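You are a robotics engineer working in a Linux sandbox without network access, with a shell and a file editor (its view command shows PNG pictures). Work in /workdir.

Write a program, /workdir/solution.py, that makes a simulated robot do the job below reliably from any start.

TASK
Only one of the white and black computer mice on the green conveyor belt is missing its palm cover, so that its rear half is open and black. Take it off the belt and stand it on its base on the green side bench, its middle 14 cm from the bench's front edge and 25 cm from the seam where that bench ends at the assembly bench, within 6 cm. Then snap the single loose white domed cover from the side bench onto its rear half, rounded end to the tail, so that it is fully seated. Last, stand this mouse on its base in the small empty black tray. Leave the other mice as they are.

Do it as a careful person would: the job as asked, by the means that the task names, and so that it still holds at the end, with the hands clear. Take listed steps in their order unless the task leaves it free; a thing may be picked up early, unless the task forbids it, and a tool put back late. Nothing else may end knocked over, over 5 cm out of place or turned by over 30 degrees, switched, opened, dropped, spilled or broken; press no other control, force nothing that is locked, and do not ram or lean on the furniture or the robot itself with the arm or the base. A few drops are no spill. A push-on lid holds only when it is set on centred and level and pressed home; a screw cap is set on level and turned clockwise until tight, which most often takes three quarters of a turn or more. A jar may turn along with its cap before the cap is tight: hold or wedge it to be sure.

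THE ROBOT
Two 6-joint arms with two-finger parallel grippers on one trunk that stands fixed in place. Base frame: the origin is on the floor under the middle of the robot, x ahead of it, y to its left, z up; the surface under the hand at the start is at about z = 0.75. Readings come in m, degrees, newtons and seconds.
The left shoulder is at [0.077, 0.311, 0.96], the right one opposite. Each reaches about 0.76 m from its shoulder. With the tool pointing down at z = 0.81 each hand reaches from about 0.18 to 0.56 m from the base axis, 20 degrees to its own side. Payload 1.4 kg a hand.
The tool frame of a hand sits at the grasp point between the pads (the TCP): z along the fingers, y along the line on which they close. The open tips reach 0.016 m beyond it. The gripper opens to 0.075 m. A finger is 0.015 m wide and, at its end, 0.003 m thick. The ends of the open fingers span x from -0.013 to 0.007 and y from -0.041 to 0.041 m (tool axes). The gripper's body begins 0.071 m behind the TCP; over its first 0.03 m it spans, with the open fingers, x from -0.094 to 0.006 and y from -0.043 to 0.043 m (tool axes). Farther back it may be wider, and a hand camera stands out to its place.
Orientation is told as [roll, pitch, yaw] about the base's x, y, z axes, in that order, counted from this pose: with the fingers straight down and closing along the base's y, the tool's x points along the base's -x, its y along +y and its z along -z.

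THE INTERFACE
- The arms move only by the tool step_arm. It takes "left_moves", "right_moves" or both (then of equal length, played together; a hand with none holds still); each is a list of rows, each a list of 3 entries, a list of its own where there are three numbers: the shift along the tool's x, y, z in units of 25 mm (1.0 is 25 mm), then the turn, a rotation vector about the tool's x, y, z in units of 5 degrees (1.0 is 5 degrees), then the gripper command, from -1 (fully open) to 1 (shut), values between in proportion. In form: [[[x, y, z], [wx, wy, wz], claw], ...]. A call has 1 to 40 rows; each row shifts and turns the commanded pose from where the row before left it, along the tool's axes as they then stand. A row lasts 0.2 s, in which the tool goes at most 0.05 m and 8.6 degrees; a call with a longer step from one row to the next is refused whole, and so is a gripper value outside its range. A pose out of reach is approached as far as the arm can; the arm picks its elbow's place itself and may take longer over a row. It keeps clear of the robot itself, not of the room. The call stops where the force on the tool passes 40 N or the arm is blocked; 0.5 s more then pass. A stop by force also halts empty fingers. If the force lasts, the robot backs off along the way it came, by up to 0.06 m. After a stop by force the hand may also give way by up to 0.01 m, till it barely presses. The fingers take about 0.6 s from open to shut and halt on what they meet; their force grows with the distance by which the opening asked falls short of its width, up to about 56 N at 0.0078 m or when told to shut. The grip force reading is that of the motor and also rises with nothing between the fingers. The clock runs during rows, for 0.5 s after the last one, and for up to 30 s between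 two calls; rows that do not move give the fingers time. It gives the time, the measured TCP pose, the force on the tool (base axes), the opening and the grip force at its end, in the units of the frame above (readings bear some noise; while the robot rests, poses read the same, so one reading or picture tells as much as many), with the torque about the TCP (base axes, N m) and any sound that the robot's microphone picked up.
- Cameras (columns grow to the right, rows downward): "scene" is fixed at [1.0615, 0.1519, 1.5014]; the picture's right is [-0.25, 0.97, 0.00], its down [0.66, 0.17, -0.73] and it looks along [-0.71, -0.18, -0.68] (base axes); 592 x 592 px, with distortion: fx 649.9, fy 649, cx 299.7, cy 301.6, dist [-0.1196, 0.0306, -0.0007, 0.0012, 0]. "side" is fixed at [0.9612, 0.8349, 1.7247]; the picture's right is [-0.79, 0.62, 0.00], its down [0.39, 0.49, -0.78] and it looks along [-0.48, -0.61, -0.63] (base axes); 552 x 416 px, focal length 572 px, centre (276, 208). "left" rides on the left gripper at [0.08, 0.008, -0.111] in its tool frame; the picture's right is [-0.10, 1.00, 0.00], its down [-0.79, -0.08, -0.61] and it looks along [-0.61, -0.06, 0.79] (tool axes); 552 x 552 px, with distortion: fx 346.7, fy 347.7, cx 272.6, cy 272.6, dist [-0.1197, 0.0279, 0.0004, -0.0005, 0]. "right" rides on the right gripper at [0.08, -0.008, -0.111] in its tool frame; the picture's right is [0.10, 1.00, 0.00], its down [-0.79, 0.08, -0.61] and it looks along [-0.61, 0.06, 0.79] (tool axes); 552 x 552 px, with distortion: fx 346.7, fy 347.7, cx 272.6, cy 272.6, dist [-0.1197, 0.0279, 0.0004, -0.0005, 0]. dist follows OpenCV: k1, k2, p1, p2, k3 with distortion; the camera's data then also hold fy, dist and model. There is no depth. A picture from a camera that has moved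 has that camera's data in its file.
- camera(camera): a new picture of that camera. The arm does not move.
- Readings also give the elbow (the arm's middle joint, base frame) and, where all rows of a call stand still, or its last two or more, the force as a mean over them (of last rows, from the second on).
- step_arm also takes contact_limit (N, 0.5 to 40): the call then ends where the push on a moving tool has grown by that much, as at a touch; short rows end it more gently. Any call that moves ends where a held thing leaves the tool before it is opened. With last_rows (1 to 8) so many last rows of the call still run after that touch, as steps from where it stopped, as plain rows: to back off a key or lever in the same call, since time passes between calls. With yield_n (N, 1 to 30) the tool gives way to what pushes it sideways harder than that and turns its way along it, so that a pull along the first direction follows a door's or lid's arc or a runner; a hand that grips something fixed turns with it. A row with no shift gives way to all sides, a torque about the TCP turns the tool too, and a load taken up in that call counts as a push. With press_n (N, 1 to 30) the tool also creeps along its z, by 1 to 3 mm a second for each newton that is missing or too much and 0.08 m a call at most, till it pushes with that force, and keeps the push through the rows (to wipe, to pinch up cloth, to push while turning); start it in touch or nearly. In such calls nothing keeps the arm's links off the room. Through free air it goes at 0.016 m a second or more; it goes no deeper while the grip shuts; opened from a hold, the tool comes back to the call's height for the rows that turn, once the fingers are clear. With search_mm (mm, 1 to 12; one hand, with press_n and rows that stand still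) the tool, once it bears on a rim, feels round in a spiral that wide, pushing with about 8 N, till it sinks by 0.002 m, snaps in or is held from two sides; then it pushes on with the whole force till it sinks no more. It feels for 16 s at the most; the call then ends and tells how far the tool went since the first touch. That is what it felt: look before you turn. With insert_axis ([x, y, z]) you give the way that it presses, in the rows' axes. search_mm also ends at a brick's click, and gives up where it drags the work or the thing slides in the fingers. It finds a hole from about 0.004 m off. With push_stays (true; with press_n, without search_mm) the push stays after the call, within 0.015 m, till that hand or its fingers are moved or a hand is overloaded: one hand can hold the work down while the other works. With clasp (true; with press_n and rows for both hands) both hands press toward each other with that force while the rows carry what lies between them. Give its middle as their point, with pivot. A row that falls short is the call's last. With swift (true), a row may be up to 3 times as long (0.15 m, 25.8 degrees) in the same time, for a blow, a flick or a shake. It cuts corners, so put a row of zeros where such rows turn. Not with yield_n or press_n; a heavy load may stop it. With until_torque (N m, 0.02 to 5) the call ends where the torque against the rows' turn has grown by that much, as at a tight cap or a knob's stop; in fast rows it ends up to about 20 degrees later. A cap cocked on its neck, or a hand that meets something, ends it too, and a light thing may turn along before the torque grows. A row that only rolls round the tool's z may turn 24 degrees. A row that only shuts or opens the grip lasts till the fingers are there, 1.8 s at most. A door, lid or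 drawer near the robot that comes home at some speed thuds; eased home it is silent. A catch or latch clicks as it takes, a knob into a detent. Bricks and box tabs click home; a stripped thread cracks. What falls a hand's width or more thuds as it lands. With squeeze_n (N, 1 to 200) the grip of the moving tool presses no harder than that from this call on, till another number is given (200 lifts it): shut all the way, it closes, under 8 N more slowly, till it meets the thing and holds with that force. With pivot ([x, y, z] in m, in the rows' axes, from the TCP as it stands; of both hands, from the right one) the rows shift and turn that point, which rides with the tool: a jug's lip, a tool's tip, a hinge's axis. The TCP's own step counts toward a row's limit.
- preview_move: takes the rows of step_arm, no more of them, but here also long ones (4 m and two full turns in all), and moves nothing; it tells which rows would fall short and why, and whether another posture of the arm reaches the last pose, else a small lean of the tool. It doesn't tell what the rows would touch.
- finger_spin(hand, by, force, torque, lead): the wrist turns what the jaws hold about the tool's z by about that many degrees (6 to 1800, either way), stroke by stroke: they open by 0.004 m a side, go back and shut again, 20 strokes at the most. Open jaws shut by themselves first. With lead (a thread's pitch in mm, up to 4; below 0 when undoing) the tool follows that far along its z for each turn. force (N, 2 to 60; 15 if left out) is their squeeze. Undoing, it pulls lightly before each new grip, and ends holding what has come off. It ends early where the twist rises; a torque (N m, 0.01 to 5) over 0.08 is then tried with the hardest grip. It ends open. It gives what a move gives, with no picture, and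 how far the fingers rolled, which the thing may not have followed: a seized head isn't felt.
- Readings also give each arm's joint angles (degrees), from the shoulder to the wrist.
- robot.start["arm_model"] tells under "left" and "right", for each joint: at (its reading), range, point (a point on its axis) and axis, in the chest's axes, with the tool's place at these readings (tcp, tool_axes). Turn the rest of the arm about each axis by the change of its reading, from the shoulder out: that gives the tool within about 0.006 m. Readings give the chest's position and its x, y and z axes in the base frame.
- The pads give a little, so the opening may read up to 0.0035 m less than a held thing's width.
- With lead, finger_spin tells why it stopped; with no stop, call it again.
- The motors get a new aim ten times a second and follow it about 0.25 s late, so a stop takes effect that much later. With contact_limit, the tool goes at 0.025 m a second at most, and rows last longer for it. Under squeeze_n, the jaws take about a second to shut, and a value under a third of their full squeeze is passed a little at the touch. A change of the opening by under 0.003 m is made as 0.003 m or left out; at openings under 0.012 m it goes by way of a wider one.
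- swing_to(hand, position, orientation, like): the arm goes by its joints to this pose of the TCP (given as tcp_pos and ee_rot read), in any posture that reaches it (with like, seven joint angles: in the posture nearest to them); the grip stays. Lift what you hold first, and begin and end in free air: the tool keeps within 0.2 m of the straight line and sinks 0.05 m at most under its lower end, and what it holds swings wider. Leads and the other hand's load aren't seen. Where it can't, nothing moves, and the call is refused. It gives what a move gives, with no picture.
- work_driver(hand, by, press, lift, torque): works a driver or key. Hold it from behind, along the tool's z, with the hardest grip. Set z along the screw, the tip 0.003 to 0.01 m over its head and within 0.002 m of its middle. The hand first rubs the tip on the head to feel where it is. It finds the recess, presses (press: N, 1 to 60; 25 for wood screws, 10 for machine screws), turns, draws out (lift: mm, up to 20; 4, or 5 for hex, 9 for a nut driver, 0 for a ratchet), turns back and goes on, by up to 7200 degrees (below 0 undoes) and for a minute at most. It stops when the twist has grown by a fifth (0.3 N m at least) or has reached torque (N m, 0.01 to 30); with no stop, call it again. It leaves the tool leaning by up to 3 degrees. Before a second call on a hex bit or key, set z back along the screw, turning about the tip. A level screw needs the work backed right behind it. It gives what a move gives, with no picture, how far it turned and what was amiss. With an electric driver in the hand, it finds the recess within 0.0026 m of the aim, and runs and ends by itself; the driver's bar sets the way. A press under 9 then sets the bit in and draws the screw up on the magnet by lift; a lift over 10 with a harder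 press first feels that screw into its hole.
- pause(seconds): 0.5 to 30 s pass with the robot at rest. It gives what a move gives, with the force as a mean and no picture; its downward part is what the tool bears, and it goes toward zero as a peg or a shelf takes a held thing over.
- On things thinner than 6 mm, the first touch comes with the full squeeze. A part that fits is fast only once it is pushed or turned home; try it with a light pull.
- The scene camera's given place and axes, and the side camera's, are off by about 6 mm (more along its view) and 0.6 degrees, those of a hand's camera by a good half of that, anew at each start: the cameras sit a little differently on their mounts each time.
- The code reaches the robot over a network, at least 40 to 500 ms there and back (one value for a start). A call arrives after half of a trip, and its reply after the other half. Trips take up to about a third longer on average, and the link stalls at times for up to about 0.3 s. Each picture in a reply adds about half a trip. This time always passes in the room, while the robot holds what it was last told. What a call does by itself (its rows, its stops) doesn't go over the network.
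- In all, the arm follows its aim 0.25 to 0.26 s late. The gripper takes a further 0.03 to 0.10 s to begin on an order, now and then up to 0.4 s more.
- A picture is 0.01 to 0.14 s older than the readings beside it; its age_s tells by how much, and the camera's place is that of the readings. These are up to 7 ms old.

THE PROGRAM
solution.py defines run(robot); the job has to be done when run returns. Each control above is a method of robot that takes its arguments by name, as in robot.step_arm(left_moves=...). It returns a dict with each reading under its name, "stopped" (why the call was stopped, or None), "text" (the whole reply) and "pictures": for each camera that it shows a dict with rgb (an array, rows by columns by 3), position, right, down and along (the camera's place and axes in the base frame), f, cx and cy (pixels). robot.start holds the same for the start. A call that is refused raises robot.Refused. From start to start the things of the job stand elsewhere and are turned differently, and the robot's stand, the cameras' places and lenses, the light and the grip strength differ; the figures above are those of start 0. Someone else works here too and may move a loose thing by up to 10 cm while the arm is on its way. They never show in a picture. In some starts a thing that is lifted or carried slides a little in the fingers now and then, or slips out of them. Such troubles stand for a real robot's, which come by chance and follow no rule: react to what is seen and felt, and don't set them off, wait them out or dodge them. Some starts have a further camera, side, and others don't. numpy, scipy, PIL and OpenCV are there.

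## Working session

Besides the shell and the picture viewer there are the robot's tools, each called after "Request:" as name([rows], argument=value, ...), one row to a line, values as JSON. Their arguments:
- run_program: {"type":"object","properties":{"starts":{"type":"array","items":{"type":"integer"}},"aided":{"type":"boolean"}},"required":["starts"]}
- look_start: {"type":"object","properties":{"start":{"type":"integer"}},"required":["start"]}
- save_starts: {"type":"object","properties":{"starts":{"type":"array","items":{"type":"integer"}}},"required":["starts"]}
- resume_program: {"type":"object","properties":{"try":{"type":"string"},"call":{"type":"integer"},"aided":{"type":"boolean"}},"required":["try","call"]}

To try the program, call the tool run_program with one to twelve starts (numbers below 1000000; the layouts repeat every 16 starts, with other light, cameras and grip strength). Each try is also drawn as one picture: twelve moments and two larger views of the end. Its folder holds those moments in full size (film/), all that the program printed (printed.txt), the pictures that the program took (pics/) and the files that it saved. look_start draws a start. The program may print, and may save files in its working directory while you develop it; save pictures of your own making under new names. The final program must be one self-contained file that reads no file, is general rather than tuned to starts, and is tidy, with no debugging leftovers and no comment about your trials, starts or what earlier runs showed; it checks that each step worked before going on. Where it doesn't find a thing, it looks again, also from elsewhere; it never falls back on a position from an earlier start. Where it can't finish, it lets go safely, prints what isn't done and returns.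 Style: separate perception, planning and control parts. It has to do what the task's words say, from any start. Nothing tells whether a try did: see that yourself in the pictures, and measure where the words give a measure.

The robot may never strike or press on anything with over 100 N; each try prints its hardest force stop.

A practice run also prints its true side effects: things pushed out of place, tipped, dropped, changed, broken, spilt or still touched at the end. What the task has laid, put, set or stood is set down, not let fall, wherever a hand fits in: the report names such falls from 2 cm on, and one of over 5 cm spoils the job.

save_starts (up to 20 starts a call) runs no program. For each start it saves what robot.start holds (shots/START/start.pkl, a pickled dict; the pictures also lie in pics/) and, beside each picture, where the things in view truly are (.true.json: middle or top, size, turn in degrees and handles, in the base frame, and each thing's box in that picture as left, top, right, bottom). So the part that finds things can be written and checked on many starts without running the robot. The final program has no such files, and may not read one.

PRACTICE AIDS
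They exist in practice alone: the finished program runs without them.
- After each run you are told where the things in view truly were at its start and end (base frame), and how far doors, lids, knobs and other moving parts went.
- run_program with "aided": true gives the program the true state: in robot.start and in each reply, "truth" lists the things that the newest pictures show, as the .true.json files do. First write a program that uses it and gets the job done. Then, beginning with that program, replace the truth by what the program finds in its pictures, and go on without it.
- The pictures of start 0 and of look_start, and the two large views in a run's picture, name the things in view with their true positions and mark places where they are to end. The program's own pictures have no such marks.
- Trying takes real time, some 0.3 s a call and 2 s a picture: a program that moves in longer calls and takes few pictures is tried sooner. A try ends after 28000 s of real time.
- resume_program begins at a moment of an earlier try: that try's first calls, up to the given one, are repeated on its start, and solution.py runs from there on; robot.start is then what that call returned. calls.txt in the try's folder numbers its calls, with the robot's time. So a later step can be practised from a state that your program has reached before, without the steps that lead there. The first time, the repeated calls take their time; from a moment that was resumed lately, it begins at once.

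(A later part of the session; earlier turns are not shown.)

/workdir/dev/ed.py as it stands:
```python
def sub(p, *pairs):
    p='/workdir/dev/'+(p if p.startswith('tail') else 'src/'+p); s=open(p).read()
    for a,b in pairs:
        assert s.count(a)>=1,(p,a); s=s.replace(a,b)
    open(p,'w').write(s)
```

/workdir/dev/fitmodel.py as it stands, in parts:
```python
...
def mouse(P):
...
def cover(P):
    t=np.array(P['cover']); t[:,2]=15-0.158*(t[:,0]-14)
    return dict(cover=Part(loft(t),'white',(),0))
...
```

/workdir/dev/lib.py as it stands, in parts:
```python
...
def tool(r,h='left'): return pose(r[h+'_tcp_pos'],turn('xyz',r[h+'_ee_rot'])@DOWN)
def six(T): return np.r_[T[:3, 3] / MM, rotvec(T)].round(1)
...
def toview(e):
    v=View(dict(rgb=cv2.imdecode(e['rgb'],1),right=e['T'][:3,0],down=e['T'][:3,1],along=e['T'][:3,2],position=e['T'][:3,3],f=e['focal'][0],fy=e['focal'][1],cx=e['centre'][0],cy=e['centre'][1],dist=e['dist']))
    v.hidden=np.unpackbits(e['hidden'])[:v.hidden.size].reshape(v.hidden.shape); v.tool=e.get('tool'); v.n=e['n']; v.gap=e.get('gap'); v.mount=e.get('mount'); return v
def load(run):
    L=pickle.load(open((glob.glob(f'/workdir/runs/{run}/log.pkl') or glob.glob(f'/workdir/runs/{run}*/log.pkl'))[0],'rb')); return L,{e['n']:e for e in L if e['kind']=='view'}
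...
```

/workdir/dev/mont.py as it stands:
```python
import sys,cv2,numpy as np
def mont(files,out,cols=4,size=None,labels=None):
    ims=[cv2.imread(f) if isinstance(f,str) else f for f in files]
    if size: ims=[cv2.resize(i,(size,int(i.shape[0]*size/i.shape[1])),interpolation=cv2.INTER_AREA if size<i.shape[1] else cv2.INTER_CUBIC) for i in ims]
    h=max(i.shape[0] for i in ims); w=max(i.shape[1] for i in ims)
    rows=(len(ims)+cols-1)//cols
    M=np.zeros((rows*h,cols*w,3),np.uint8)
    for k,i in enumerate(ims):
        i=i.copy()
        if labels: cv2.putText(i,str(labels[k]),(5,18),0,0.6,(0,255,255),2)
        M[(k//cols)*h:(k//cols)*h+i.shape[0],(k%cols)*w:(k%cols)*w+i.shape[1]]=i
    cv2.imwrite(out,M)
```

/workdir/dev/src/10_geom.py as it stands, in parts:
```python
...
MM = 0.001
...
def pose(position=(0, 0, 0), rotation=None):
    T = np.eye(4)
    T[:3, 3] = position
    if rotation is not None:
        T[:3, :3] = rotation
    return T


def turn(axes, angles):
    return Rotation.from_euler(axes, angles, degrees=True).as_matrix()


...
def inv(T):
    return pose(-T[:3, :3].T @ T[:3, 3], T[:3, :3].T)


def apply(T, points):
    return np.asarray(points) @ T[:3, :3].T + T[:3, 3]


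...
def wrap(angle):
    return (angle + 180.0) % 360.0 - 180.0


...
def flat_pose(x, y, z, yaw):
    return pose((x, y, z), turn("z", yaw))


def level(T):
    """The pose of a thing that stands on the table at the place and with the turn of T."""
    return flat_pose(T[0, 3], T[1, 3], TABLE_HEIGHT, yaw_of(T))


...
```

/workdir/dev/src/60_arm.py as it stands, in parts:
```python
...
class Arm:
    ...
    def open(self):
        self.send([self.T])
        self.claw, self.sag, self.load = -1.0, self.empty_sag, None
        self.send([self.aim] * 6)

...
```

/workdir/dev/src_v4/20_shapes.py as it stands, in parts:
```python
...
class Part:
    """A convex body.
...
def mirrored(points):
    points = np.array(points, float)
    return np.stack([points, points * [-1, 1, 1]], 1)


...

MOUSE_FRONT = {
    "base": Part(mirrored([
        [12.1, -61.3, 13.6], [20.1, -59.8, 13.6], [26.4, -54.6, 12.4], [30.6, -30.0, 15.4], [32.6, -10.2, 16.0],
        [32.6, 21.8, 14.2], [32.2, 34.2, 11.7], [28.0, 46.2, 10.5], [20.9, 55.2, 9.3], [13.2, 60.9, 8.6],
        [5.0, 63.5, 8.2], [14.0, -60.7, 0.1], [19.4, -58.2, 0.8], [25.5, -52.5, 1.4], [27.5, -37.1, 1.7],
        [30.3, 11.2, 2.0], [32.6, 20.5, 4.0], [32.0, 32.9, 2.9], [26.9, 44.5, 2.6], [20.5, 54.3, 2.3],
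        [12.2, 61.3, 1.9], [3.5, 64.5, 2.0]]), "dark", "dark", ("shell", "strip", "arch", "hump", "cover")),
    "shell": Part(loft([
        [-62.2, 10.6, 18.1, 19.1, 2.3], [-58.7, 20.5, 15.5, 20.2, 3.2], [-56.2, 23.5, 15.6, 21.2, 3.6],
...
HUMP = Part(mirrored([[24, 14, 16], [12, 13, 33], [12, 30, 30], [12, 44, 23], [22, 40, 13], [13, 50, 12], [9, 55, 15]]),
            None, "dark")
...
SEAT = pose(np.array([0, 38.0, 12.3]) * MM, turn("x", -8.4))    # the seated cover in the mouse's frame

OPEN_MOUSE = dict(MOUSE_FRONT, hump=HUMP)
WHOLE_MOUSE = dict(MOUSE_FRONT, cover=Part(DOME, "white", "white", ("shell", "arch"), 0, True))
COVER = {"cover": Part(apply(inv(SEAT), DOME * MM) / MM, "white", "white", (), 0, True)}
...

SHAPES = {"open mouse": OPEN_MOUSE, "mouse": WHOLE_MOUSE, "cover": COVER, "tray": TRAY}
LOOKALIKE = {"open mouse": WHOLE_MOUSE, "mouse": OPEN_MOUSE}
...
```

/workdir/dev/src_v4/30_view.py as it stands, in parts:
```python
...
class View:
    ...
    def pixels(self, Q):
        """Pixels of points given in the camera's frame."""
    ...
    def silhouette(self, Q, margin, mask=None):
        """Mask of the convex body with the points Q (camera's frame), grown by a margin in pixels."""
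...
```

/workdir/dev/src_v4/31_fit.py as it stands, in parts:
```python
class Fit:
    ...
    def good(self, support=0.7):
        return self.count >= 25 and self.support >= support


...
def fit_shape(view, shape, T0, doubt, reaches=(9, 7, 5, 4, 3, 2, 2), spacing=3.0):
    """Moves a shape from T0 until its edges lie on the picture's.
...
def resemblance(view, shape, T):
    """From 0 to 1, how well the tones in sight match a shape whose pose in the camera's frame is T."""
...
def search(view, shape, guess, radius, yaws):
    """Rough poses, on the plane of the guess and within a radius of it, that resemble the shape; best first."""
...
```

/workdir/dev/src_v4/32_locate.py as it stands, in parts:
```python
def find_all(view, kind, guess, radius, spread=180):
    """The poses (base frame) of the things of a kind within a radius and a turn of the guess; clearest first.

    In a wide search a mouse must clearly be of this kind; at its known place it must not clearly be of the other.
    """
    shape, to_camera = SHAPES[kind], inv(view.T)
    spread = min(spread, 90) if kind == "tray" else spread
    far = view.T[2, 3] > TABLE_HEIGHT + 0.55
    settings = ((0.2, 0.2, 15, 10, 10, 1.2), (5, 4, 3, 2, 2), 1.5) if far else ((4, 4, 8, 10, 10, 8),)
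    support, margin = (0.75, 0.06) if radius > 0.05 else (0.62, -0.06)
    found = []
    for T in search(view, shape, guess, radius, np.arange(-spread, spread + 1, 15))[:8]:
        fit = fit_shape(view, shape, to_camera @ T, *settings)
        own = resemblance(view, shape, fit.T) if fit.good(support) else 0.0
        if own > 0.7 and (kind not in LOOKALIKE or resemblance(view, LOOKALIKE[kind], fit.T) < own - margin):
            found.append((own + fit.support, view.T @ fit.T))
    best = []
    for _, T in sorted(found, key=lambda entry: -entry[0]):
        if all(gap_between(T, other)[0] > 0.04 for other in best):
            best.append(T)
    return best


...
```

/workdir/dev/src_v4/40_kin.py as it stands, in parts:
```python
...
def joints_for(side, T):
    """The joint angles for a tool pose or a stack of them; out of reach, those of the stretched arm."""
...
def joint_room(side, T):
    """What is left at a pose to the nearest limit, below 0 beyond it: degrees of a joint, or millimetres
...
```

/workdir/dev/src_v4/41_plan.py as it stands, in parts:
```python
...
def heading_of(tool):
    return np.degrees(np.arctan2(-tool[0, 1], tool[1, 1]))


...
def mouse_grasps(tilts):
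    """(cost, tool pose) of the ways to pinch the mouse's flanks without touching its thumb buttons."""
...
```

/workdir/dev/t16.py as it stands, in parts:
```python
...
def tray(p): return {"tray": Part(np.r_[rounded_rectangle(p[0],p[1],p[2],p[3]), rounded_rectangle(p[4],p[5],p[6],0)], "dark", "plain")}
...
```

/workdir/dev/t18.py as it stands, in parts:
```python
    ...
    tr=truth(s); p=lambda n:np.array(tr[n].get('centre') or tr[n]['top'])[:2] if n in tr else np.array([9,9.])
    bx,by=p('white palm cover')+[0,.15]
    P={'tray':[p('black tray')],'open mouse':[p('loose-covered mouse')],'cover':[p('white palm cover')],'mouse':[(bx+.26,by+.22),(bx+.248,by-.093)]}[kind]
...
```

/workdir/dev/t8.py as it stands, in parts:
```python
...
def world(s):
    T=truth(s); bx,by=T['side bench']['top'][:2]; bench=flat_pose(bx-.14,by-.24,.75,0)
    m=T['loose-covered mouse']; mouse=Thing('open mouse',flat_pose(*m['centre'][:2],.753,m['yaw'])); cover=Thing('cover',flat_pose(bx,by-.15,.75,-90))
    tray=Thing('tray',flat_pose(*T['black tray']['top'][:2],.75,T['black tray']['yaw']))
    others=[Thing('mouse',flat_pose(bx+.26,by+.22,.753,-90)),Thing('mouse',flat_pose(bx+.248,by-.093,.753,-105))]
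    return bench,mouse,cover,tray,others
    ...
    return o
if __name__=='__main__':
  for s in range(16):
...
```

View /workdir/dev/m1.png

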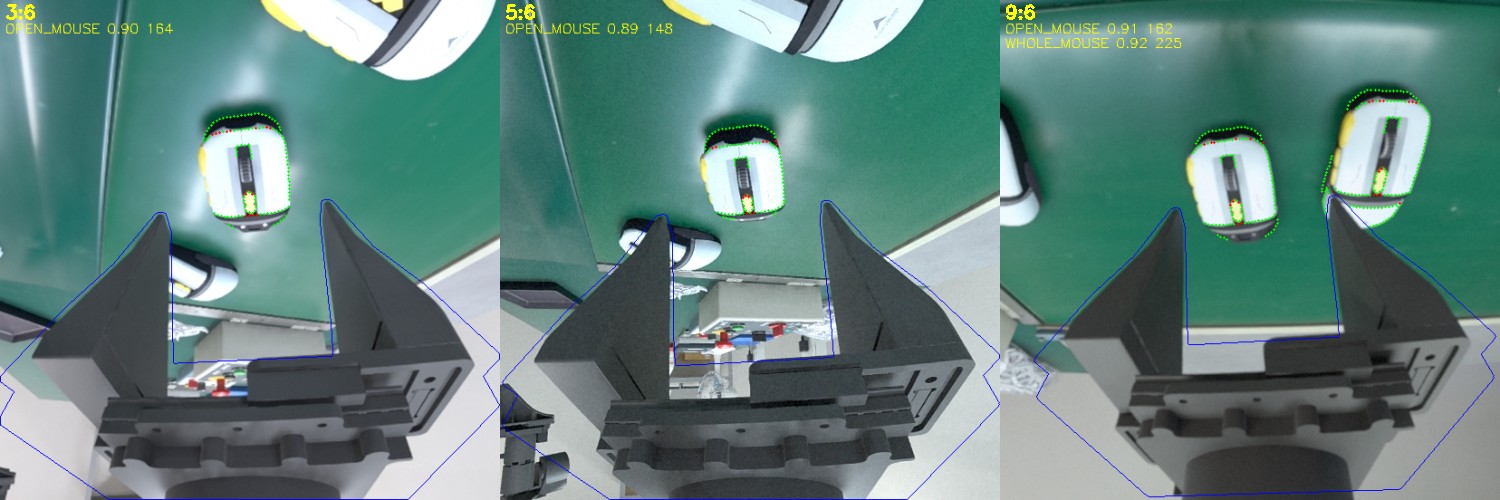

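```bash
cd /workdir/dev; export OMP_NUM_THREADS=1 OPENBLAS_NUM_THREADS=1; cat > t25.py <<'E'
from lib import *
# tone scores of all hand-camera mouse searches near a known place
rows=[]
for d in sorted(glob.glob('/workdir/runs/02[1-9]*/log.pkl')):
    run=d.split('/')[3]; L,V=load(run)
    for i,e in enumerate(L):
        if e['kind']=='find' and e['radius']<=.05 and e['n'] in V and V[e['n']]['side'] in ('left','right'):
            fs=[]; j=i-1
            while L[j]['kind']=='fit': fs.append(L[j]); j-=1
            if not fs: 
                rows.append((0,run,e['n'],e['what'],'nofit')); continue
            f=max(fs,key=lambda f:f['support']); v=toview(V[e['n']]); v.hidden=np.unpackbits(e['hidden'])[:v.hidden.size].reshape(v.hidden.shape)
            own=resemblance(v,SHAPES[e['what']],f['T']); oth=resemblance(v,LOOKALIKE[e['what']],f['T']) if e['what'] in LOOKALIKE else 0
            rows.append((own,run,e['n'],e['what'],'sup %.2f/%d own %.2f other %.2f'%(f['support'],f['count'],own,oth),len(e['found'])))
print(len(rows))
for r in sorted(rows):
    if (r[0]<.78 or not r[-1]) and r[4]!='nofit': print(*r[1:])
print('nofit',[(r[1][3:],r[2],r[3]) for r in rows if r[4]=='nofit'])
E
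python t25.py
```

```text
298
023_start30 6 mouse sup 0.36/131 own 0.53 other 0.27 0
024_start30 6 mouse sup 0.37/141 own 0.55 other 0.27 0
021_start30 6 mouse sup 0.46/139 own 0.61 other 0.29 0
021_start32 6 mouse sup 0.92/83 own 0.64 other 0.64 0
025_start1 47 cover sup 0.43/44 own 0.65 other 0.00 0
021_start11 6 mouse sup 0.93/82 own 0.66 other 0.66 0
026_start11 6 mouse sup 0.96/78 own 0.66 other 0.66 0
022_start4036 49 cover sup 0.17/41 own 0.66 other 0.00 0
021_start31 6 mouse sup 0.97/102 own 0.67 other 0.67 0
026_start3 6 open mouse sup 0.90/164 own 0.69 other 0.61 0
026_start5 6 open mouse sup 0.89/148 own 0.69 other 0.53 0
022_start345675 7 mouse sup 0.75/161 own 0.69 other 0.67 0
026_start13 6 open mouse sup 0.94/152 own 0.70 other 0.54 1
022_start234570 6 open mouse sup 0.94/153 own 0.71 other 0.53 1
021_start31 6 open mouse sup 0.94/145 own 0.71 other 0.53 1
025_start0 6 mouse sup 0.93/116 own 0.72 other 0.72 1
021_start17 44 cover sup 1.00/26 own 0.73 other 0.00 1
022_start3027 6 open mouse sup 0.93/149 own 0.73 other 0.58 1
022_start5045 6 open mouse sup 0.87/151 own 0.73 other 0.57 1
026_start10 49 cover sup 0.92/86 own 0.74 other 0.00 1
021_start30 6 open mouse sup 0.90/154 own 0.74 other 0.56 1
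022_start123457 6 mouse sup 0.97/132 own 0.75 other 0.62 1
023_start30 6 open mouse sup 0.91/152 own 0.75 other 0.58 1
021_start17 44 open mouse sup 0.94/184 own 0.75 other 0.57 1
026_start8 6 open mouse sup 0.93/149 own 0.75 other 0.57 1
024_start30 6 open mouse sup 0.93/152 own 0.75 other 0.58 1
022_start345675 10 mouse sup 0.96/210 own 0.75 other 0.64 1
021_start13 6 open mouse sup 0.94/180 own 0.76 other 0.56 1
025_start1 271 mouse sup 0.74/238 own 0.76 other 0.65 1
022_start80088 6 open mouse sup 0.90/136 own 0.76 other 0.58 1
026_start11 9 mouse sup 0.93/196 own 0.76 other 0.65 1
026_start2 6 mouse sup 0.98/111 own 0.76 other 0.76 1
025_start1 77 mouse sup 0.75/233 own 0.76 other 0.65 1
026_start11 6 open mouse sup 0.90/174 own 0.76 other 0.56 1
021_start12 45 open mouse sup 0.94/160 own 0.76 other 0.57 1
026_start6 6 mouse sup 0.92/213 own 0.77 other 0.67 1
022_start123457 111 tray sup 0.74/194 own 0.77 other 0.00 1
021_start32 108 mouse sup 0.92/241 own 0.77 other 0.65 1
021_start11 6 open mouse sup 0.90/174 own 0.77 other 0.56 1
022_start4036 6 open mouse sup 0.93/185 own 0.77 other 0.56 1
022_start234570 6 mouse sup 0.94/277 own 0.77 other 0.71 1
022_start234570 99 mouse sup 0.96/228 own 0.77 other 0.63 1
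026_start4 6 mouse sup 0.95/260 own 0.77 other 0.62 1
026_start10 7 open mouse sup 0.94/154 own 0.77 other 0.58 1
026_start6 6 mouse sup 0.91/255 own 0.77 other 0.65 1
021_start32 44 open mouse sup 0.92/183 own 0.77 other 0.55 1
022_start3027 6 mouse sup 0.99/107 own 0.77 other 0.65 1
021_start9 115 mouse sup 0.94/232 own 0.77 other 0.63 1
022_start4036 6 mouse sup 0.90/252 own 0.78 other 0.63 1
022_start2018 6 mouse sup 0.94/245 own 0.78 other 0.63 1
026_start2 6 mouse sup 0.94/204 own 0.78 other 0.69 1
026_start12 6 mouse sup 0.92/265 own 0.78 other 0.63 1
026_start12 46 open mouse sup 0.94/168 own 0.78 other 0.59 1
025_start0 145 mouse sup 0.93/242 own 0.78 other 0.66 1
021_start11 48 cover sup 0.71/14 own 0.78 other 0.00 0
026_start11 54 cover sup 0.79/14 own 0.78 other 0.00 0
022_start5045 6 mouse sup 0.61/160 own 0.79 other 0.55 0
022_start60054 42 cover sup 1.00/18 own 0.84 other 0.00 0
021_start11 45 tray sup 0.56/145 own 0.96 other 0.00 0
nofit [('_start31', 104, 'mouse'), ('_start123457', 48, 'cover'), ('_start3027', 49, 'cover'), ('_start345675', 55, 'cover'), ('_start1', 109, 'cover'), ('_start1', 294, 'cover'), ('_start4', 47, 'cover'), ('_start6', 56, 'cover')]
```

```bash
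cd /workdir/dev; export OMP_NUM_THREADS=1 OPENBLAS_NUM_THREADS=1; cat > t26.py <<'E'
from t8 import *
from collections import Counter
rows=[]
for d in sorted(glob.glob('/workdir/runs/02[0-9]*/log.pkl')):
    run=d.split('/')[3]; L,V=load(run); s=int(run.split('start')[1])%16; bench,mouse,cover,tray,others=world(s)
    bx,by=bench[0,3]+.14,bench[1,3]+.24
    known={'m':[mouse.T[:2,3],[bx,by],tray.T[:2,3],[bx+.244,by+.57]]+[o.T[:2,3] for o in others],'t':[tray.T[:2,3]]}
    known['c']=[cover.T[:2,3]]+known['m']; views=[]
    for i,e in enumerate(L):
        if e['kind']=='view': views.append(e)
        if e['kind']=='find':
            j=i-1; fs=[]
            while L[j]['kind']=='fit': fs.append(L[j]); j-=1
            fs=[f for f in fs if f['support']>=(.75 if e['radius']>.05 else .62) and f['count']>=25]
            if not fs: continue
            v=toview(views[-1]); v.hidden=np.unpackbits(e['hidden'])[:v.hidden.size].reshape(v.hidden.shape)
            for f in fs:
                own=resemblance(v,SHAPES[e['what']],f['T']); oth=resemblance(v,LOOKALIKE[e['what']],f['T']) if e['what'] in LOOKALIKE else 0
                P=(v.T@f['T'])[:2,3]; dist=min(np.linalg.norm(P-k) for k in known['m' if 'mouse' in e['what'] else e['what'][0]])
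                rows.append((e['what'],e['radius']>.05,dist<.06,own,oth,f['support'],f['count'],run,e['n'],(P/MM).round()))
pickle.dump(rows,open('own.pkl','wb'))
for k in SHAPES:
  for wide in (0,1):
    for ok in (1,0):
        R=[r for r in rows if r[:3]==(k,wide,ok) and r[4]<r[3]-(.06 if wide else -.06)]
        if R: print(k,'wide' if wide else 'near','true' if ok else 'FALSE',len(R),np.percentile([r[3] for r in R],[0,2,10,50,100]))
        if not ok:
            for r in sorted(R,key=lambda r:-r[3])[:4]: print('     ',np.array(r[3:7]),*r[7:])
E
python t26.py
```

```text
open mouse near true 117 [0.69 0.7  0.75 0.83 0.93]
open mouse wide true 49 [0.69 0.69 0.79 0.88 0.9 ]
mouse near true 106 [0.64 0.66 0.76 0.82 0.91]
mouse near FALSE 12 [0.8  0.81 0.81 0.82 0.84]
      [  0.84   0.66   0.95 154.  ] 022_start5045 109 [336. 145.]
      [  0.83   0.66   0.95 222.  ] 020_start17 476 [250. -70.]
      [  0.83   0.65   0.97 180.  ] 020_start16 149 [378. -76.]
      [  0.83   0.65   0.96 179.  ] 020_start16 198 [374. -77.]
mouse wide true 247 [0.72 0.74 0.76 0.78 0.87]
mouse wide FALSE 29 [0.77 0.77 0.77 0.79 0.8 ]
      [ 0.8   0.68  1.   41.  ] 025_start1 128 [487. 334.]
      [ 0.8   0.68  0.96 45.  ] 025_start1 310 [489. 332.]
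      [ 0.8   0.69  0.91 46.  ] 025_start1 200 [486. 332.]
      [ 0.8   0.7   0.98 44.  ] 025_start1 224 [489. 335.]
cover near true 70 [0.73 0.76 0.81 0.85 0.96]
cover near FALSE 1 [0.83 0.83 0.83 0.83 0.83]
      [ 0.83  0.    0.94 88.  ] 020_start31 77 [363. -82.]
cover wide true 166 [0.67 0.73 0.78 0.82 0.96]
cover wide FALSE 1 [0.67 0.67 0.67 0.67 0.67]
      [ 0.67  0.    0.93 28.  ] 025_start0 74 [660. 352.]
tray near true 40 [0.77 0.8  0.88 0.94 0.98]
tray wide true 67 [0.77 0.78 0.79 0.9  0.96]
tray wide FALSE 20 [0.68 0.74 0.84 0.85 0.91]
      [ 0.91  0.    0.86 49.  ] 020_start30 194 [953. 213.]
      [ 0.91  0.    0.88 49.  ] 020_start30 174 [954. 210.]
      [ 0.91  0.    0.86 49.  ] 020_start30 254 [953. 213.]
      [ 0.91  0.    0.88 48.  ] 020_start30 214 [955. 210.]
```

```bash
cd /workdir/dev; export OMP_NUM_THREADS=1 OPENBLAS_NUM_THREADS=1; python - <<'E'
from lib import *
L,V=load('026_start9')
T6=[e for e in L if e['kind']=='find' and e['n']==6][0]['found'][0]; T11=[e for e in L if e['kind']=='track'][-1]['T']
G=[g for c,g in mouse_grasps((32,)) if apply(g,[0,0,.016])[1]>0 and heading_of(g)>0][0]
for T in (T6,T11):
    print(six(T))
    for h in (0,.015,.05): A=T@pose((0,0,h))@G; print('  ',h,joints_for('left',A),joint_room('left',A))
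for e in L:
    if e['kind']=='call' and e['n']>6 and e['name']!='camera': print(e['n'],joints_for('left',tool(e['reply'])))
E
grep -h "^  plan [3-9] " ../runs/021_start9/out.txt
```

```text
[621.6 244.2 745.   -3.3   3.1 -81.1]
   0 [-6.18 70.04 45.7  37.31  7.13 13.29] 18.62494253673469
   0.015 [-6.15 69.32 43.68 40.04  7.12 13.27] 16.19864219613748
   0.05 [-6.09 68.91 36.52 47.61  7.09 13.21] 8.850107319655297
[628.8 241.9 747.3  -3.5   3.5 -81.2]
   0 [-6.35 73.95 37.24 42.2   7.2  13.31] 9.49926078580987
   0.015 [-6.33 73.74 34.26 45.39  7.19 13.29] 6.934317909122911
   0.05 [-6.28 77.23 19.28 56.87  7.16 13.24] -2.7197453302478287
7 [-6.02 69.43 31.13 51.95  7.01 13.2 ]
8 [-6.05 67.68 37.27 48.23  7.23 13.22]
9 [-6.08 69.23 35.82 48.15  6.89 13.17]
10 [-6.06 68.75 37.38 47.17  7.27 13.16]
  plan 3 open mouse (617 255 750 h6 l0) left y28 h89 t30 -> (321 136 750 h14 l0) z22  room 34
  plan 6 open mouse (621 243 745 h8 l4) left y32 h89 t36 -> (321 136 750 h29 l0) z22  room 33
```

```bash
cd /workdir/dev; export OMP_NUM_THREADS=1 OPENBLAS_NUM_THREADS=1; cat > t27.py <<'E'
from lib import *
ims=[];lab=[]
for run in sys.argv[1:]:
    L,V=load(run); m=[e for e in L if e['kind']=='mouse'][0]
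    vs=[e for e in L if e['kind']=='view' and e['n']>m['n'] and e['side'] in ('left','right')]
    for e in vs:
        v=toview(e); c=v.pixels(apply(inv(v.T)@m['T'],[0,.035,.015])); r=int(.085*v.focal[0]/apply(inv(v.T)@m['T'],[0,.035,.015])[2])
        ims.append(cv2.resize(cv2.getRectSubPix((255*(v.rgb[...,::-1]/255)**.75).astype(np.uint8),(2*r,2*r),tuple(c)),(240,240))); lab.append('%s:%d'%(run.split('start')[1],e['n']))
mont(ims,'m1.png',5,240,lab)
E
python t27.py 026_start2 026_start4 026_start6 026_start8 026_start13 026_start12
```

```text
(no output)
```

View /workdir/dev/m1.png

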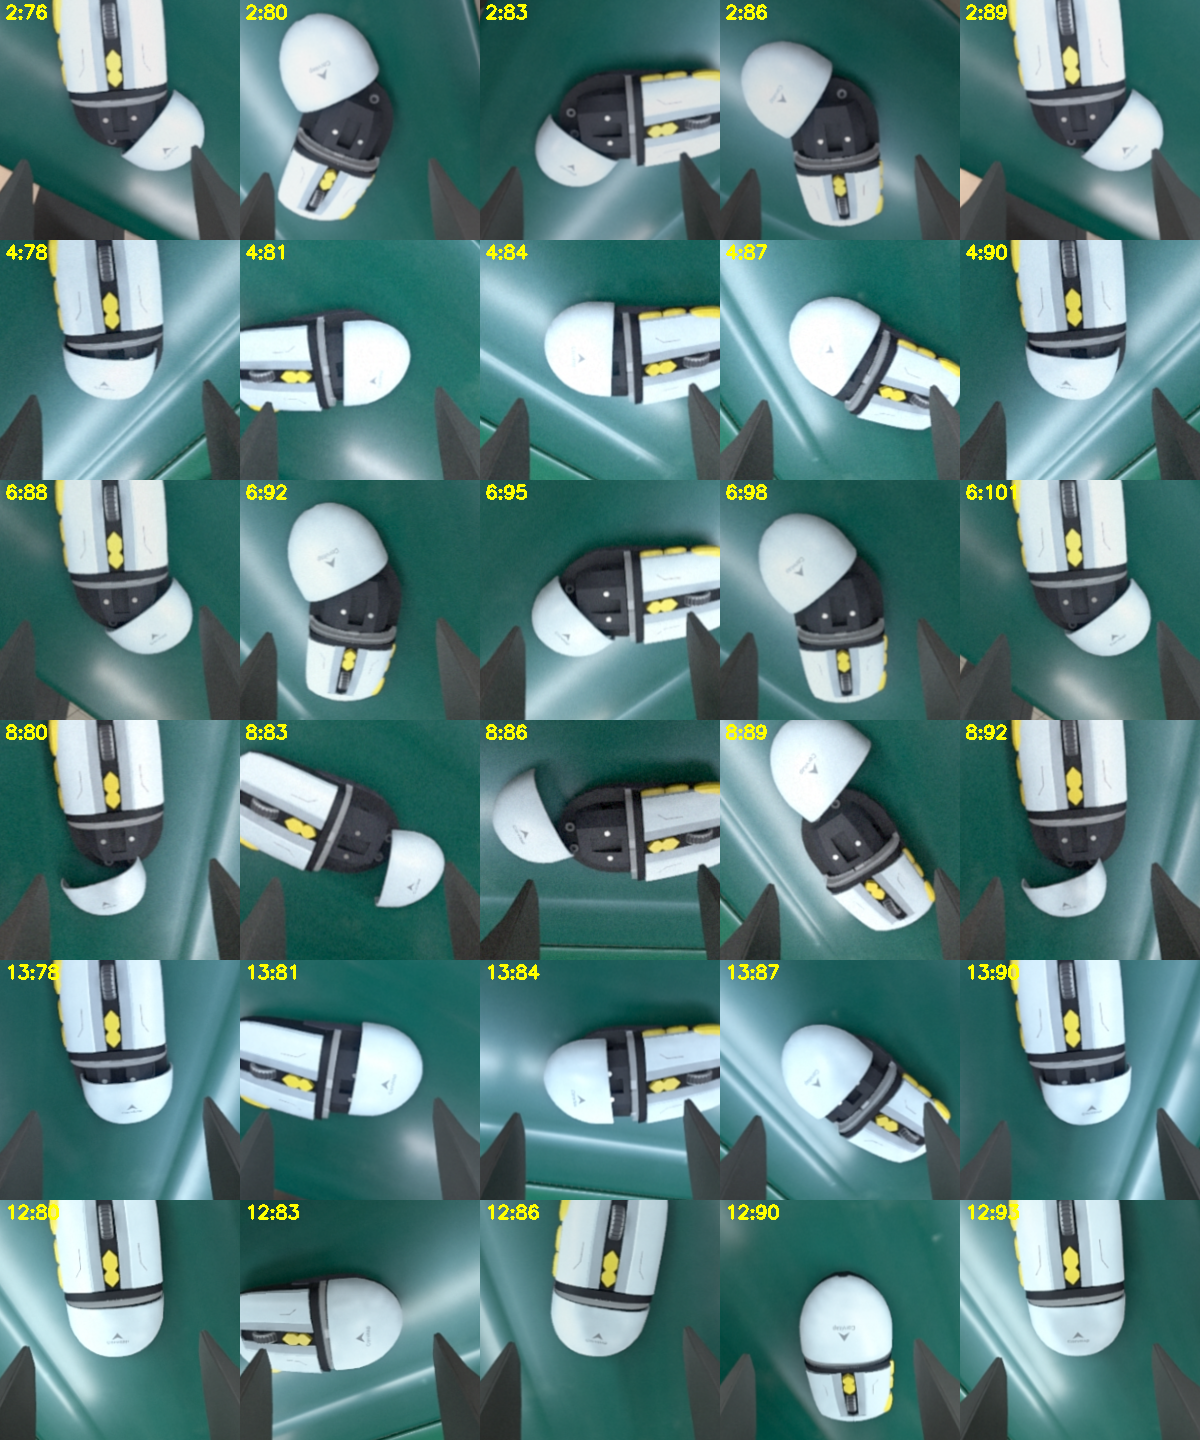

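```bash
cd /workdir/dev; export OMP_NUM_THREADS=1 OPENBLAS_NUM_THREADS=1; python - <<'E'
from ed import sub
sub('20_shapes.py',
('''MOUSE_FRONT = {
    "base": Part(mirrored([
        [12.1, -61.3, 13.6], [20.1, -59.8, 13.6], [26.4, -54.6, 12.4], [30.6, -30.0, 15.4], [32.6, -10.2, 16.0],
        [32.6, 21.8, 14.2], [32.2, 34.2, 11.7], [28.0, 46.2, 10.5], [20.9, 55.2, 9.3], [13.2, 60.9, 8.6],
        [5.0, 63.5, 8.2], [14.0, -60.7, 0.1], [19.4, -58.2, 0.8], [25.5, -52.5, 1.4], [27.5, -37.1, 1.7],
        [30.3, 11.2, 2.0], [32.6, 20.5, 4.0], [32.0, 32.9, 2.9], [26.9, 44.5, 2.6], [20.5, 54.3, 2.3],
        [12.2, 61.3, 1.9], [3.5, 64.5, 2.0]]), "dark", "dark", ("shell", "strip", "arch", "hump", "cover")),
''','''BASE_FRONT = [[12.1, -61.3, 13.6], [20.1, -59.8, 13.6], [26.4, -54.6, 12.4], [30.6, -30.0, 15.4], [14.0, -60.7, 0.1],
              [19.4, -58.2, 0.8], [25.5, -52.5, 1.4], [27.5, -37.1, 1.7], [32.6, -10.2, 16.0], [30.3, 11.2, 2.0]]
BASE_REAR = [[32.6, 21.8, 14.2], [32.2, 34.2, 11.7], [28.0, 46.2, 10.5], [20.9, 55.2, 9.3], [13.2, 60.9, 8.6],
             [5.0, 63.5, 8.2], [32.6, 20.5, 4.0], [32.0, 32.9, 2.9], [26.9, 44.5, 2.6], [20.5, 54.3, 2.3],
             [12.2, 61.3, 1.9], [3.5, 64.5, 2.0]]
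OVER_BASE = ("shell", "strip", "arch", "hump", "cover")
MOUSE_BODY = {
    "base": Part(mirrored(BASE_FRONT + BASE_REAR), "dark", "dark", OVER_BASE),
'''),
('''OPEN_MOUSE = dict(MOUSE_FRONT, hump=HUMP)
WHOLE_MOUSE = dict(MOUSE_FRONT,''','''MOUSE_FRONT = dict(MOUSE_BODY, base=Part(mirrored(BASE_FRONT), "dark", "dark", OVER_BASE, slice(-2, None)),
                   arch=Part(MOUSE_BODY["arch"].points / MM, None, "dark"))
OPEN_MOUSE = dict(MOUSE_BODY, hump=HUMP)
WHOLE_MOUSE = dict(MOUSE_BODY,'''),
('''SHAPES = {"open mouse": OPEN_MOUSE, "mouse": WHOLE_MOUSE,''','''SHAPES = {"open mouse": OPEN_MOUSE, "mouse": WHOLE_MOUSE, "mouse front": MOUSE_FRONT,'''))
sub('32_locate.py',('own > 0.7 and','own > 0.6 and'))
E
cat > t28.py <<'E'
from lib import *
def find_cover_at(view, mouse, log=None):
    to_camera = inv(view.T)
    view.silhouette(apply(to_camera @ mouse, MOUSE_BODY["shell"].points), 3, view.hidden)
    hits = search(view, COVER, mouse @ pose((0, 0.04, 0.006)), 0.09, np.arange(-180, 180, 20))[:3]
    starts = [mouse @ SEAT] + [T @ pose((0, 0, 0), turn("xyz", (p, r, y))) for T in hits for p, r, y in TILTS]
    found = []
    for T in starts:
        fit = fit_shape(view, COVER, to_camera @ T, (12, 12, 15, 10, 10, 8))
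        if fit.good(0.6):
            found.append((fit.support + resemblance(view, COVER, fit.T), fit.support, view.T @ fit.T))
    found.sort(key=lambda f: -f[0])
    return found
TILTS=[(p,r,0) for p in (0,-18) for r in (-14,0,14)]+[(-8,0,20),(-8,0,-20)]
if __name__=='__main__':
  ims=[];lab=[]
  for run in sys.argv[1:]:
    L,V=load(run); m=[e for e in L if e['kind']=='mouse'][0]
    tr=[e['truth'] for e in L if e['kind']=='call' and e['truth']][-1]
    M=[t for t in tr if t['name']=='loose-covered mouse'][0]; C=min([t for t in tr if t['name']=='white palm cover'],key=lambda t:np.linalg.norm(np.subtract(t['centre'],M['centre'])))
    print(run,'truth',(apply(inv(flat_pose(*M['centre'][:2],.75,M['yaw'])),C['centre'])/MM).round(),'yaw',wrap(C['yaw']-M['yaw']))
    for e in [e for e in L if e['kind']=='view' and e['n']>m['n']]:
        v=toview(e); t0=time.time()
        if e['side'] in ('scene','side'):
            print('   ',e['side'],{k:len([T for T in find_all(v,k,level(m['T']),.06) if np.linalg.norm(T[:2,3]-m['T'][:2,3])<.04]) for k in ('open mouse','mouse','mouse front')}); continue
        F=find_all(v,'mouse front',level(m['T']),.045,15)
        if not F: print('   ',e['n'],'no front'); continue
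        f=find_cover_at(v,F[0])
        print('   ',e['n'],'front own %.2f'%resemblance(toview(e),MOUSE_FRONT,inv(v.T)@F[0]),*['%.2f %.2f %s %s|'%(s,u,(apply(inv(F[0])@T,[0,0,.012])/MM).round(),Rotation.from_matrix((inv(F[0])@T)[:3,:3]).as_euler('xyz',degrees=True).round()) for s,u,T in f[:2]],'%.1fs'%(time.time()-t0))
E
python t28.py 026_start{2,4,6,8,13,12,10,11}
```

```text
026_start2 truth [-35.  61.  12.] yaw 49.0
    scene {'open mouse': 1, 'mouse': 0, 'mouse front': 1}
    side {'open mouse': 1, 'mouse': 0, 'mouse front': 1}
    76 front own 0.76 1.70 1.00 [-35.  63.  11.] [-0.  1. 49.]| 1.70 1.00 [-35.  63.  11.] [-0.  2. 49.]| 1.5s
    80 front own 0.78 1.83 1.00 [-36.  64.  13.] [-0. -2. 49.]| 1.83 1.00 [-36.  64.  13.] [-0. -1. 49.]| 1.5s
    83 front own 0.75 1.64 0.99 [-37.  62.   8.] [-0. -1. 49.]| 1.64 0.99 [-37.  62.   8.] [-1. -1. 49.]| 1.1s
    86 front own 0.80 1.77 1.00 [-36.  62.  11.] [-1. -2. 49.]| 1.77 1.00 [-36.  62.  11.] [-1. -2. 49.]| 1.3s
    89 front own 0.77 1.72 1.00 [-35.  63.  11.] [-0.  1. 49.]| 1.72 1.00 [-35.  63.  11.] [-0.  1. 49.]| 1.5s
026_start4 truth [ 8. 46. 18.] yaw -7.0
    scene {'open mouse': 0, 'mouse': 0, 'mouse front': 1}
    side {'open mouse': 0, 'mouse': 1, 'mouse front': 1}
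    78 front own 0.76 1.69 1.00 [ 8. 48. 18.] [-10.  10.  -7.]| 1.69 1.00 [ 8. 48. 18.] [-10.  10.  -7.]| 1.5s
    81 front own 0.73 1.81 1.00 [ 8. 48. 21.] [-10.  10.  -7.]| 1.81 1.00 [ 8. 48. 21.] [-10.  10.  -7.]| 1.3s
    84 front own 0.73 1.81 0.99 [ 6. 47. 15.] [-12.  10.  -7.]| 1.81 0.99 [ 6. 47. 15.] [-12.  10.  -7.]| 1.5s
    87 front own 0.75 1.45 0.69 [13. 41. 30.] [ 19.  -7. -51.]| 1.36 0.61 [10. 43. 38.] [  3. -15.  -3.]| 1.5s
    90 front own 0.79 1.67 1.00 [ 9. 47. 19.] [-11.  10.  -7.]| 1.67 1.00 [ 9. 47. 19.] [-10.  11.  -7.]| 1.5s
026_start6 truth [-26.  62.  14.] yaw 35.0
    scene {'open mouse': 1, 'mouse': 0, 'mouse front': 1}
    side {'open mouse': 1, 'mouse': 0, 'mouse front': 0}
    88 front own 0.79 1.68 0.99 [-24.  64.  13.] [-6.  1. 35.]| 1.67 0.99 [-24.  64.  13.] [-6.  1. 35.]| 1.6s
    92 front own 0.80 1.80 1.00 [-25.  64.  15.] [-6. -1. 35.]| 1.80 1.00 [-25.  64.  15.] [-6. -2. 36.]| 1.6s
    95 front own 0.72 1.63 0.99 [-26.  63.  11.] [-6. -1. 35.]| 1.63 0.99 [-26.  63.  11.] [-6. -1. 35.]| 1.4s
    98 front own 0.82 1.74 1.00 [-25.  63.  13.] [-6. -2. 36.]| 1.74 1.00 [-25.  63.  13.] [-7. -3. 36.]| 1.5s
    101 front own 0.78 1.70 0.99 [-24.  64.  14.] [-5.  1. 35.]| 1.70 0.99 [-24.  64.  14.] [-5.  1. 35.]| 1.7s
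026_start8 truth [12. 86. 16.] yaw 16.0
    scene {'open mouse': 1, 'mouse': 0, 'mouse front': 1}
    side {'open mouse': 1, 'mouse': 0, 'mouse front': 1}
    80 front own 0.76 1.71 0.99 [12. 87. 16.] [-5.  7. 16.]| 1.71 0.99 [12. 87. 16.] [-5.  6. 16.]| 1.5s
    83 front own 0.71 1.82 1.00 [12. 87. 18.] [-5.  5. 16.]| 1.82 1.00 [12. 87. 19.] [-5.  6. 16.]| 1.6s
    86 front own 0.76 1.69 0.93 [ 5. 88.  7.] [-5. -0. 16.]| 1.68 0.92 [ 6. 88.  8.] [-5.  1. 16.]| 1.5s
    89 front own 0.75 1.76 1.00 [10. 86. 13.] [-6.  3. 16.]| 1.76 1.00 [10. 86. 13.] [-6.  2. 16.]| 1.4s
    92 front own 0.79 1.71 0.99 [12. 87. 16.] [-5.  7. 16.]| 1.71 0.99 [12. 87. 16.] [-5.  6. 16.]| 1.6s
026_start13 truth [-5. 51. 18.] yaw 1.0
    scene {'open mouse': 0, 'mouse': 0, 'mouse front': 1}
    side {'open mouse': 0, 'mouse': 0, 'mouse front': 1}
    78 front own 0.78 1.65 0.98 [-5. 53. 18.] [-10.  -8.   0.]| 1.65 0.98 [-5. 53. 18.] [-10.  -8.   0.]| 1.6s
    81 front own 0.72 1.82 1.00 [-6. 53. 20.] [-9. -9.  1.]| 1.82 1.00 [-6. 53. 20.] [-9. -8.  1.]| 1.5s
    84 front own 0.73 1.70 0.93 [-7. 52. 14.] [-11.  -8.   1.]| 1.70 0.93 [-7. 52. 14.] [-11.  -8.   1.]| 1.6s
    87 front own 0.74 1.4s
    90 front own 0.76 1.67 1.00 [-5. 53. 18.] [-10.  -8.   0.]| 1.67 1.00 [-5. 53. 18.] [-10.  -9.   0.]| 1.6s
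026_start12 truth [ 0. 39. 26.] yaw -2.0
    scene {'open mouse': 0, 'mouse': 1, 'mouse front': 1}
    side {'open mouse': 0, 'mouse': 1, 'mouse front': 1}
    80 front own 0.76 1.83 1.00 [ 0. 40. 25.] [-8. -1. -1.]| 1.83 1.00 [ 0. 40. 25.] [-8. -1. -1.]| 1.4s
    83 front own 0.74 1.80 1.00 [ 0. 40. 26.] [-8. -2. -2.]| 1.80 1.00 [ 0. 40. 26.] [-8. -2. -2.]| 1.6s
    86 front own 0.79 1.84 1.00 [ 0. 40. 25.] [-8. -1. -2.]| 1.84 1.00 [ 0. 40. 25.] [-8. -1. -2.]| 1.6s
    90 no front
    93 front own 0.77 1.73 0.99 [ 0. 40. 25.] [-8. -0. -1.]| 1.73 0.99 [ 0. 40. 25.] [-8. -0. -1.]| 1.6s
026_start10 truth [ 0. 38. 26.] yaw 0.0
    scene {'open mouse': 0, 'mouse': 1, 'mouse front': 0}
    side {'open mouse': 0, 'mouse': 1, 'mouse front': 0}
    81 front own 0.75 1.80 0.98 [ 0. 40. 25.] [-8. -0. -1.]| 1.80 0.98 [ 0. 40. 25.] [-8. -0. -1.]| 1.5s
    84 front own 0.73 1.80 0.97 [-4. 38. 36.] [-4.  5.  1.]| 1.80 0.96 [-4. 38. 35.] [-4.  4.  1.]| 1.4s
    87 front own 0.73 1.82 1.00 [-1. 40. 23.] [-9. -0. -0.]| 1.82 1.00 [-1. 40. 23.] [-9. -1. -0.]| 1.6s
    91 no front
    94 front own 0.75 1.77 1.00 [ 0. 40. 25.] [-8. -0. -1.]| 1.77 1.00 [ 0. 40. 25.] [-8.  0. -1.]| 1.3s
026_start11 truth [-0. 39. 26.] yaw 1.0
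    scene {'open mouse': 0, 'mouse': 1, 'mouse front': 1}
    side {'open mouse': 0, 'mouse': 1, 'mouse front': 0}
    96 front own 0.77 1.78 0.98 [ 1. 40. 25.] [-8.  2.  1.]| 1.78 0.98 [ 1. 40. 25.] [-8.  1.  1.]| 1.6s
    99 front own 0.70 1.86 1.00 [-0. 40. 27.] [-8. -1.  2.]| 1.86 1.00 [-0. 40. 27.] [-8. -1.  2.]| 1.5s
    102 front own 0.73 1.79 1.00 [-2. 40. 21.] [-9.  1.  1.]| 1.78 1.00 [-2. 40. 22.] [-9.  1.  2.]| 1.5s
    105 front own 0.71 1.78 1.00 [-2. 39. 21.] [-9.  1.  2.]| 1.78 1.00 [-2. 39. 22.] [-9.  0.  2.]| 1.2s
    108 front own 0.78 1.78 1.00 [ 1. 39. 25.] [-8.  1.  1.]| 1.78 1.00 [ 1. 40. 25.] [-8.  1.  1.]| 1.6s
```

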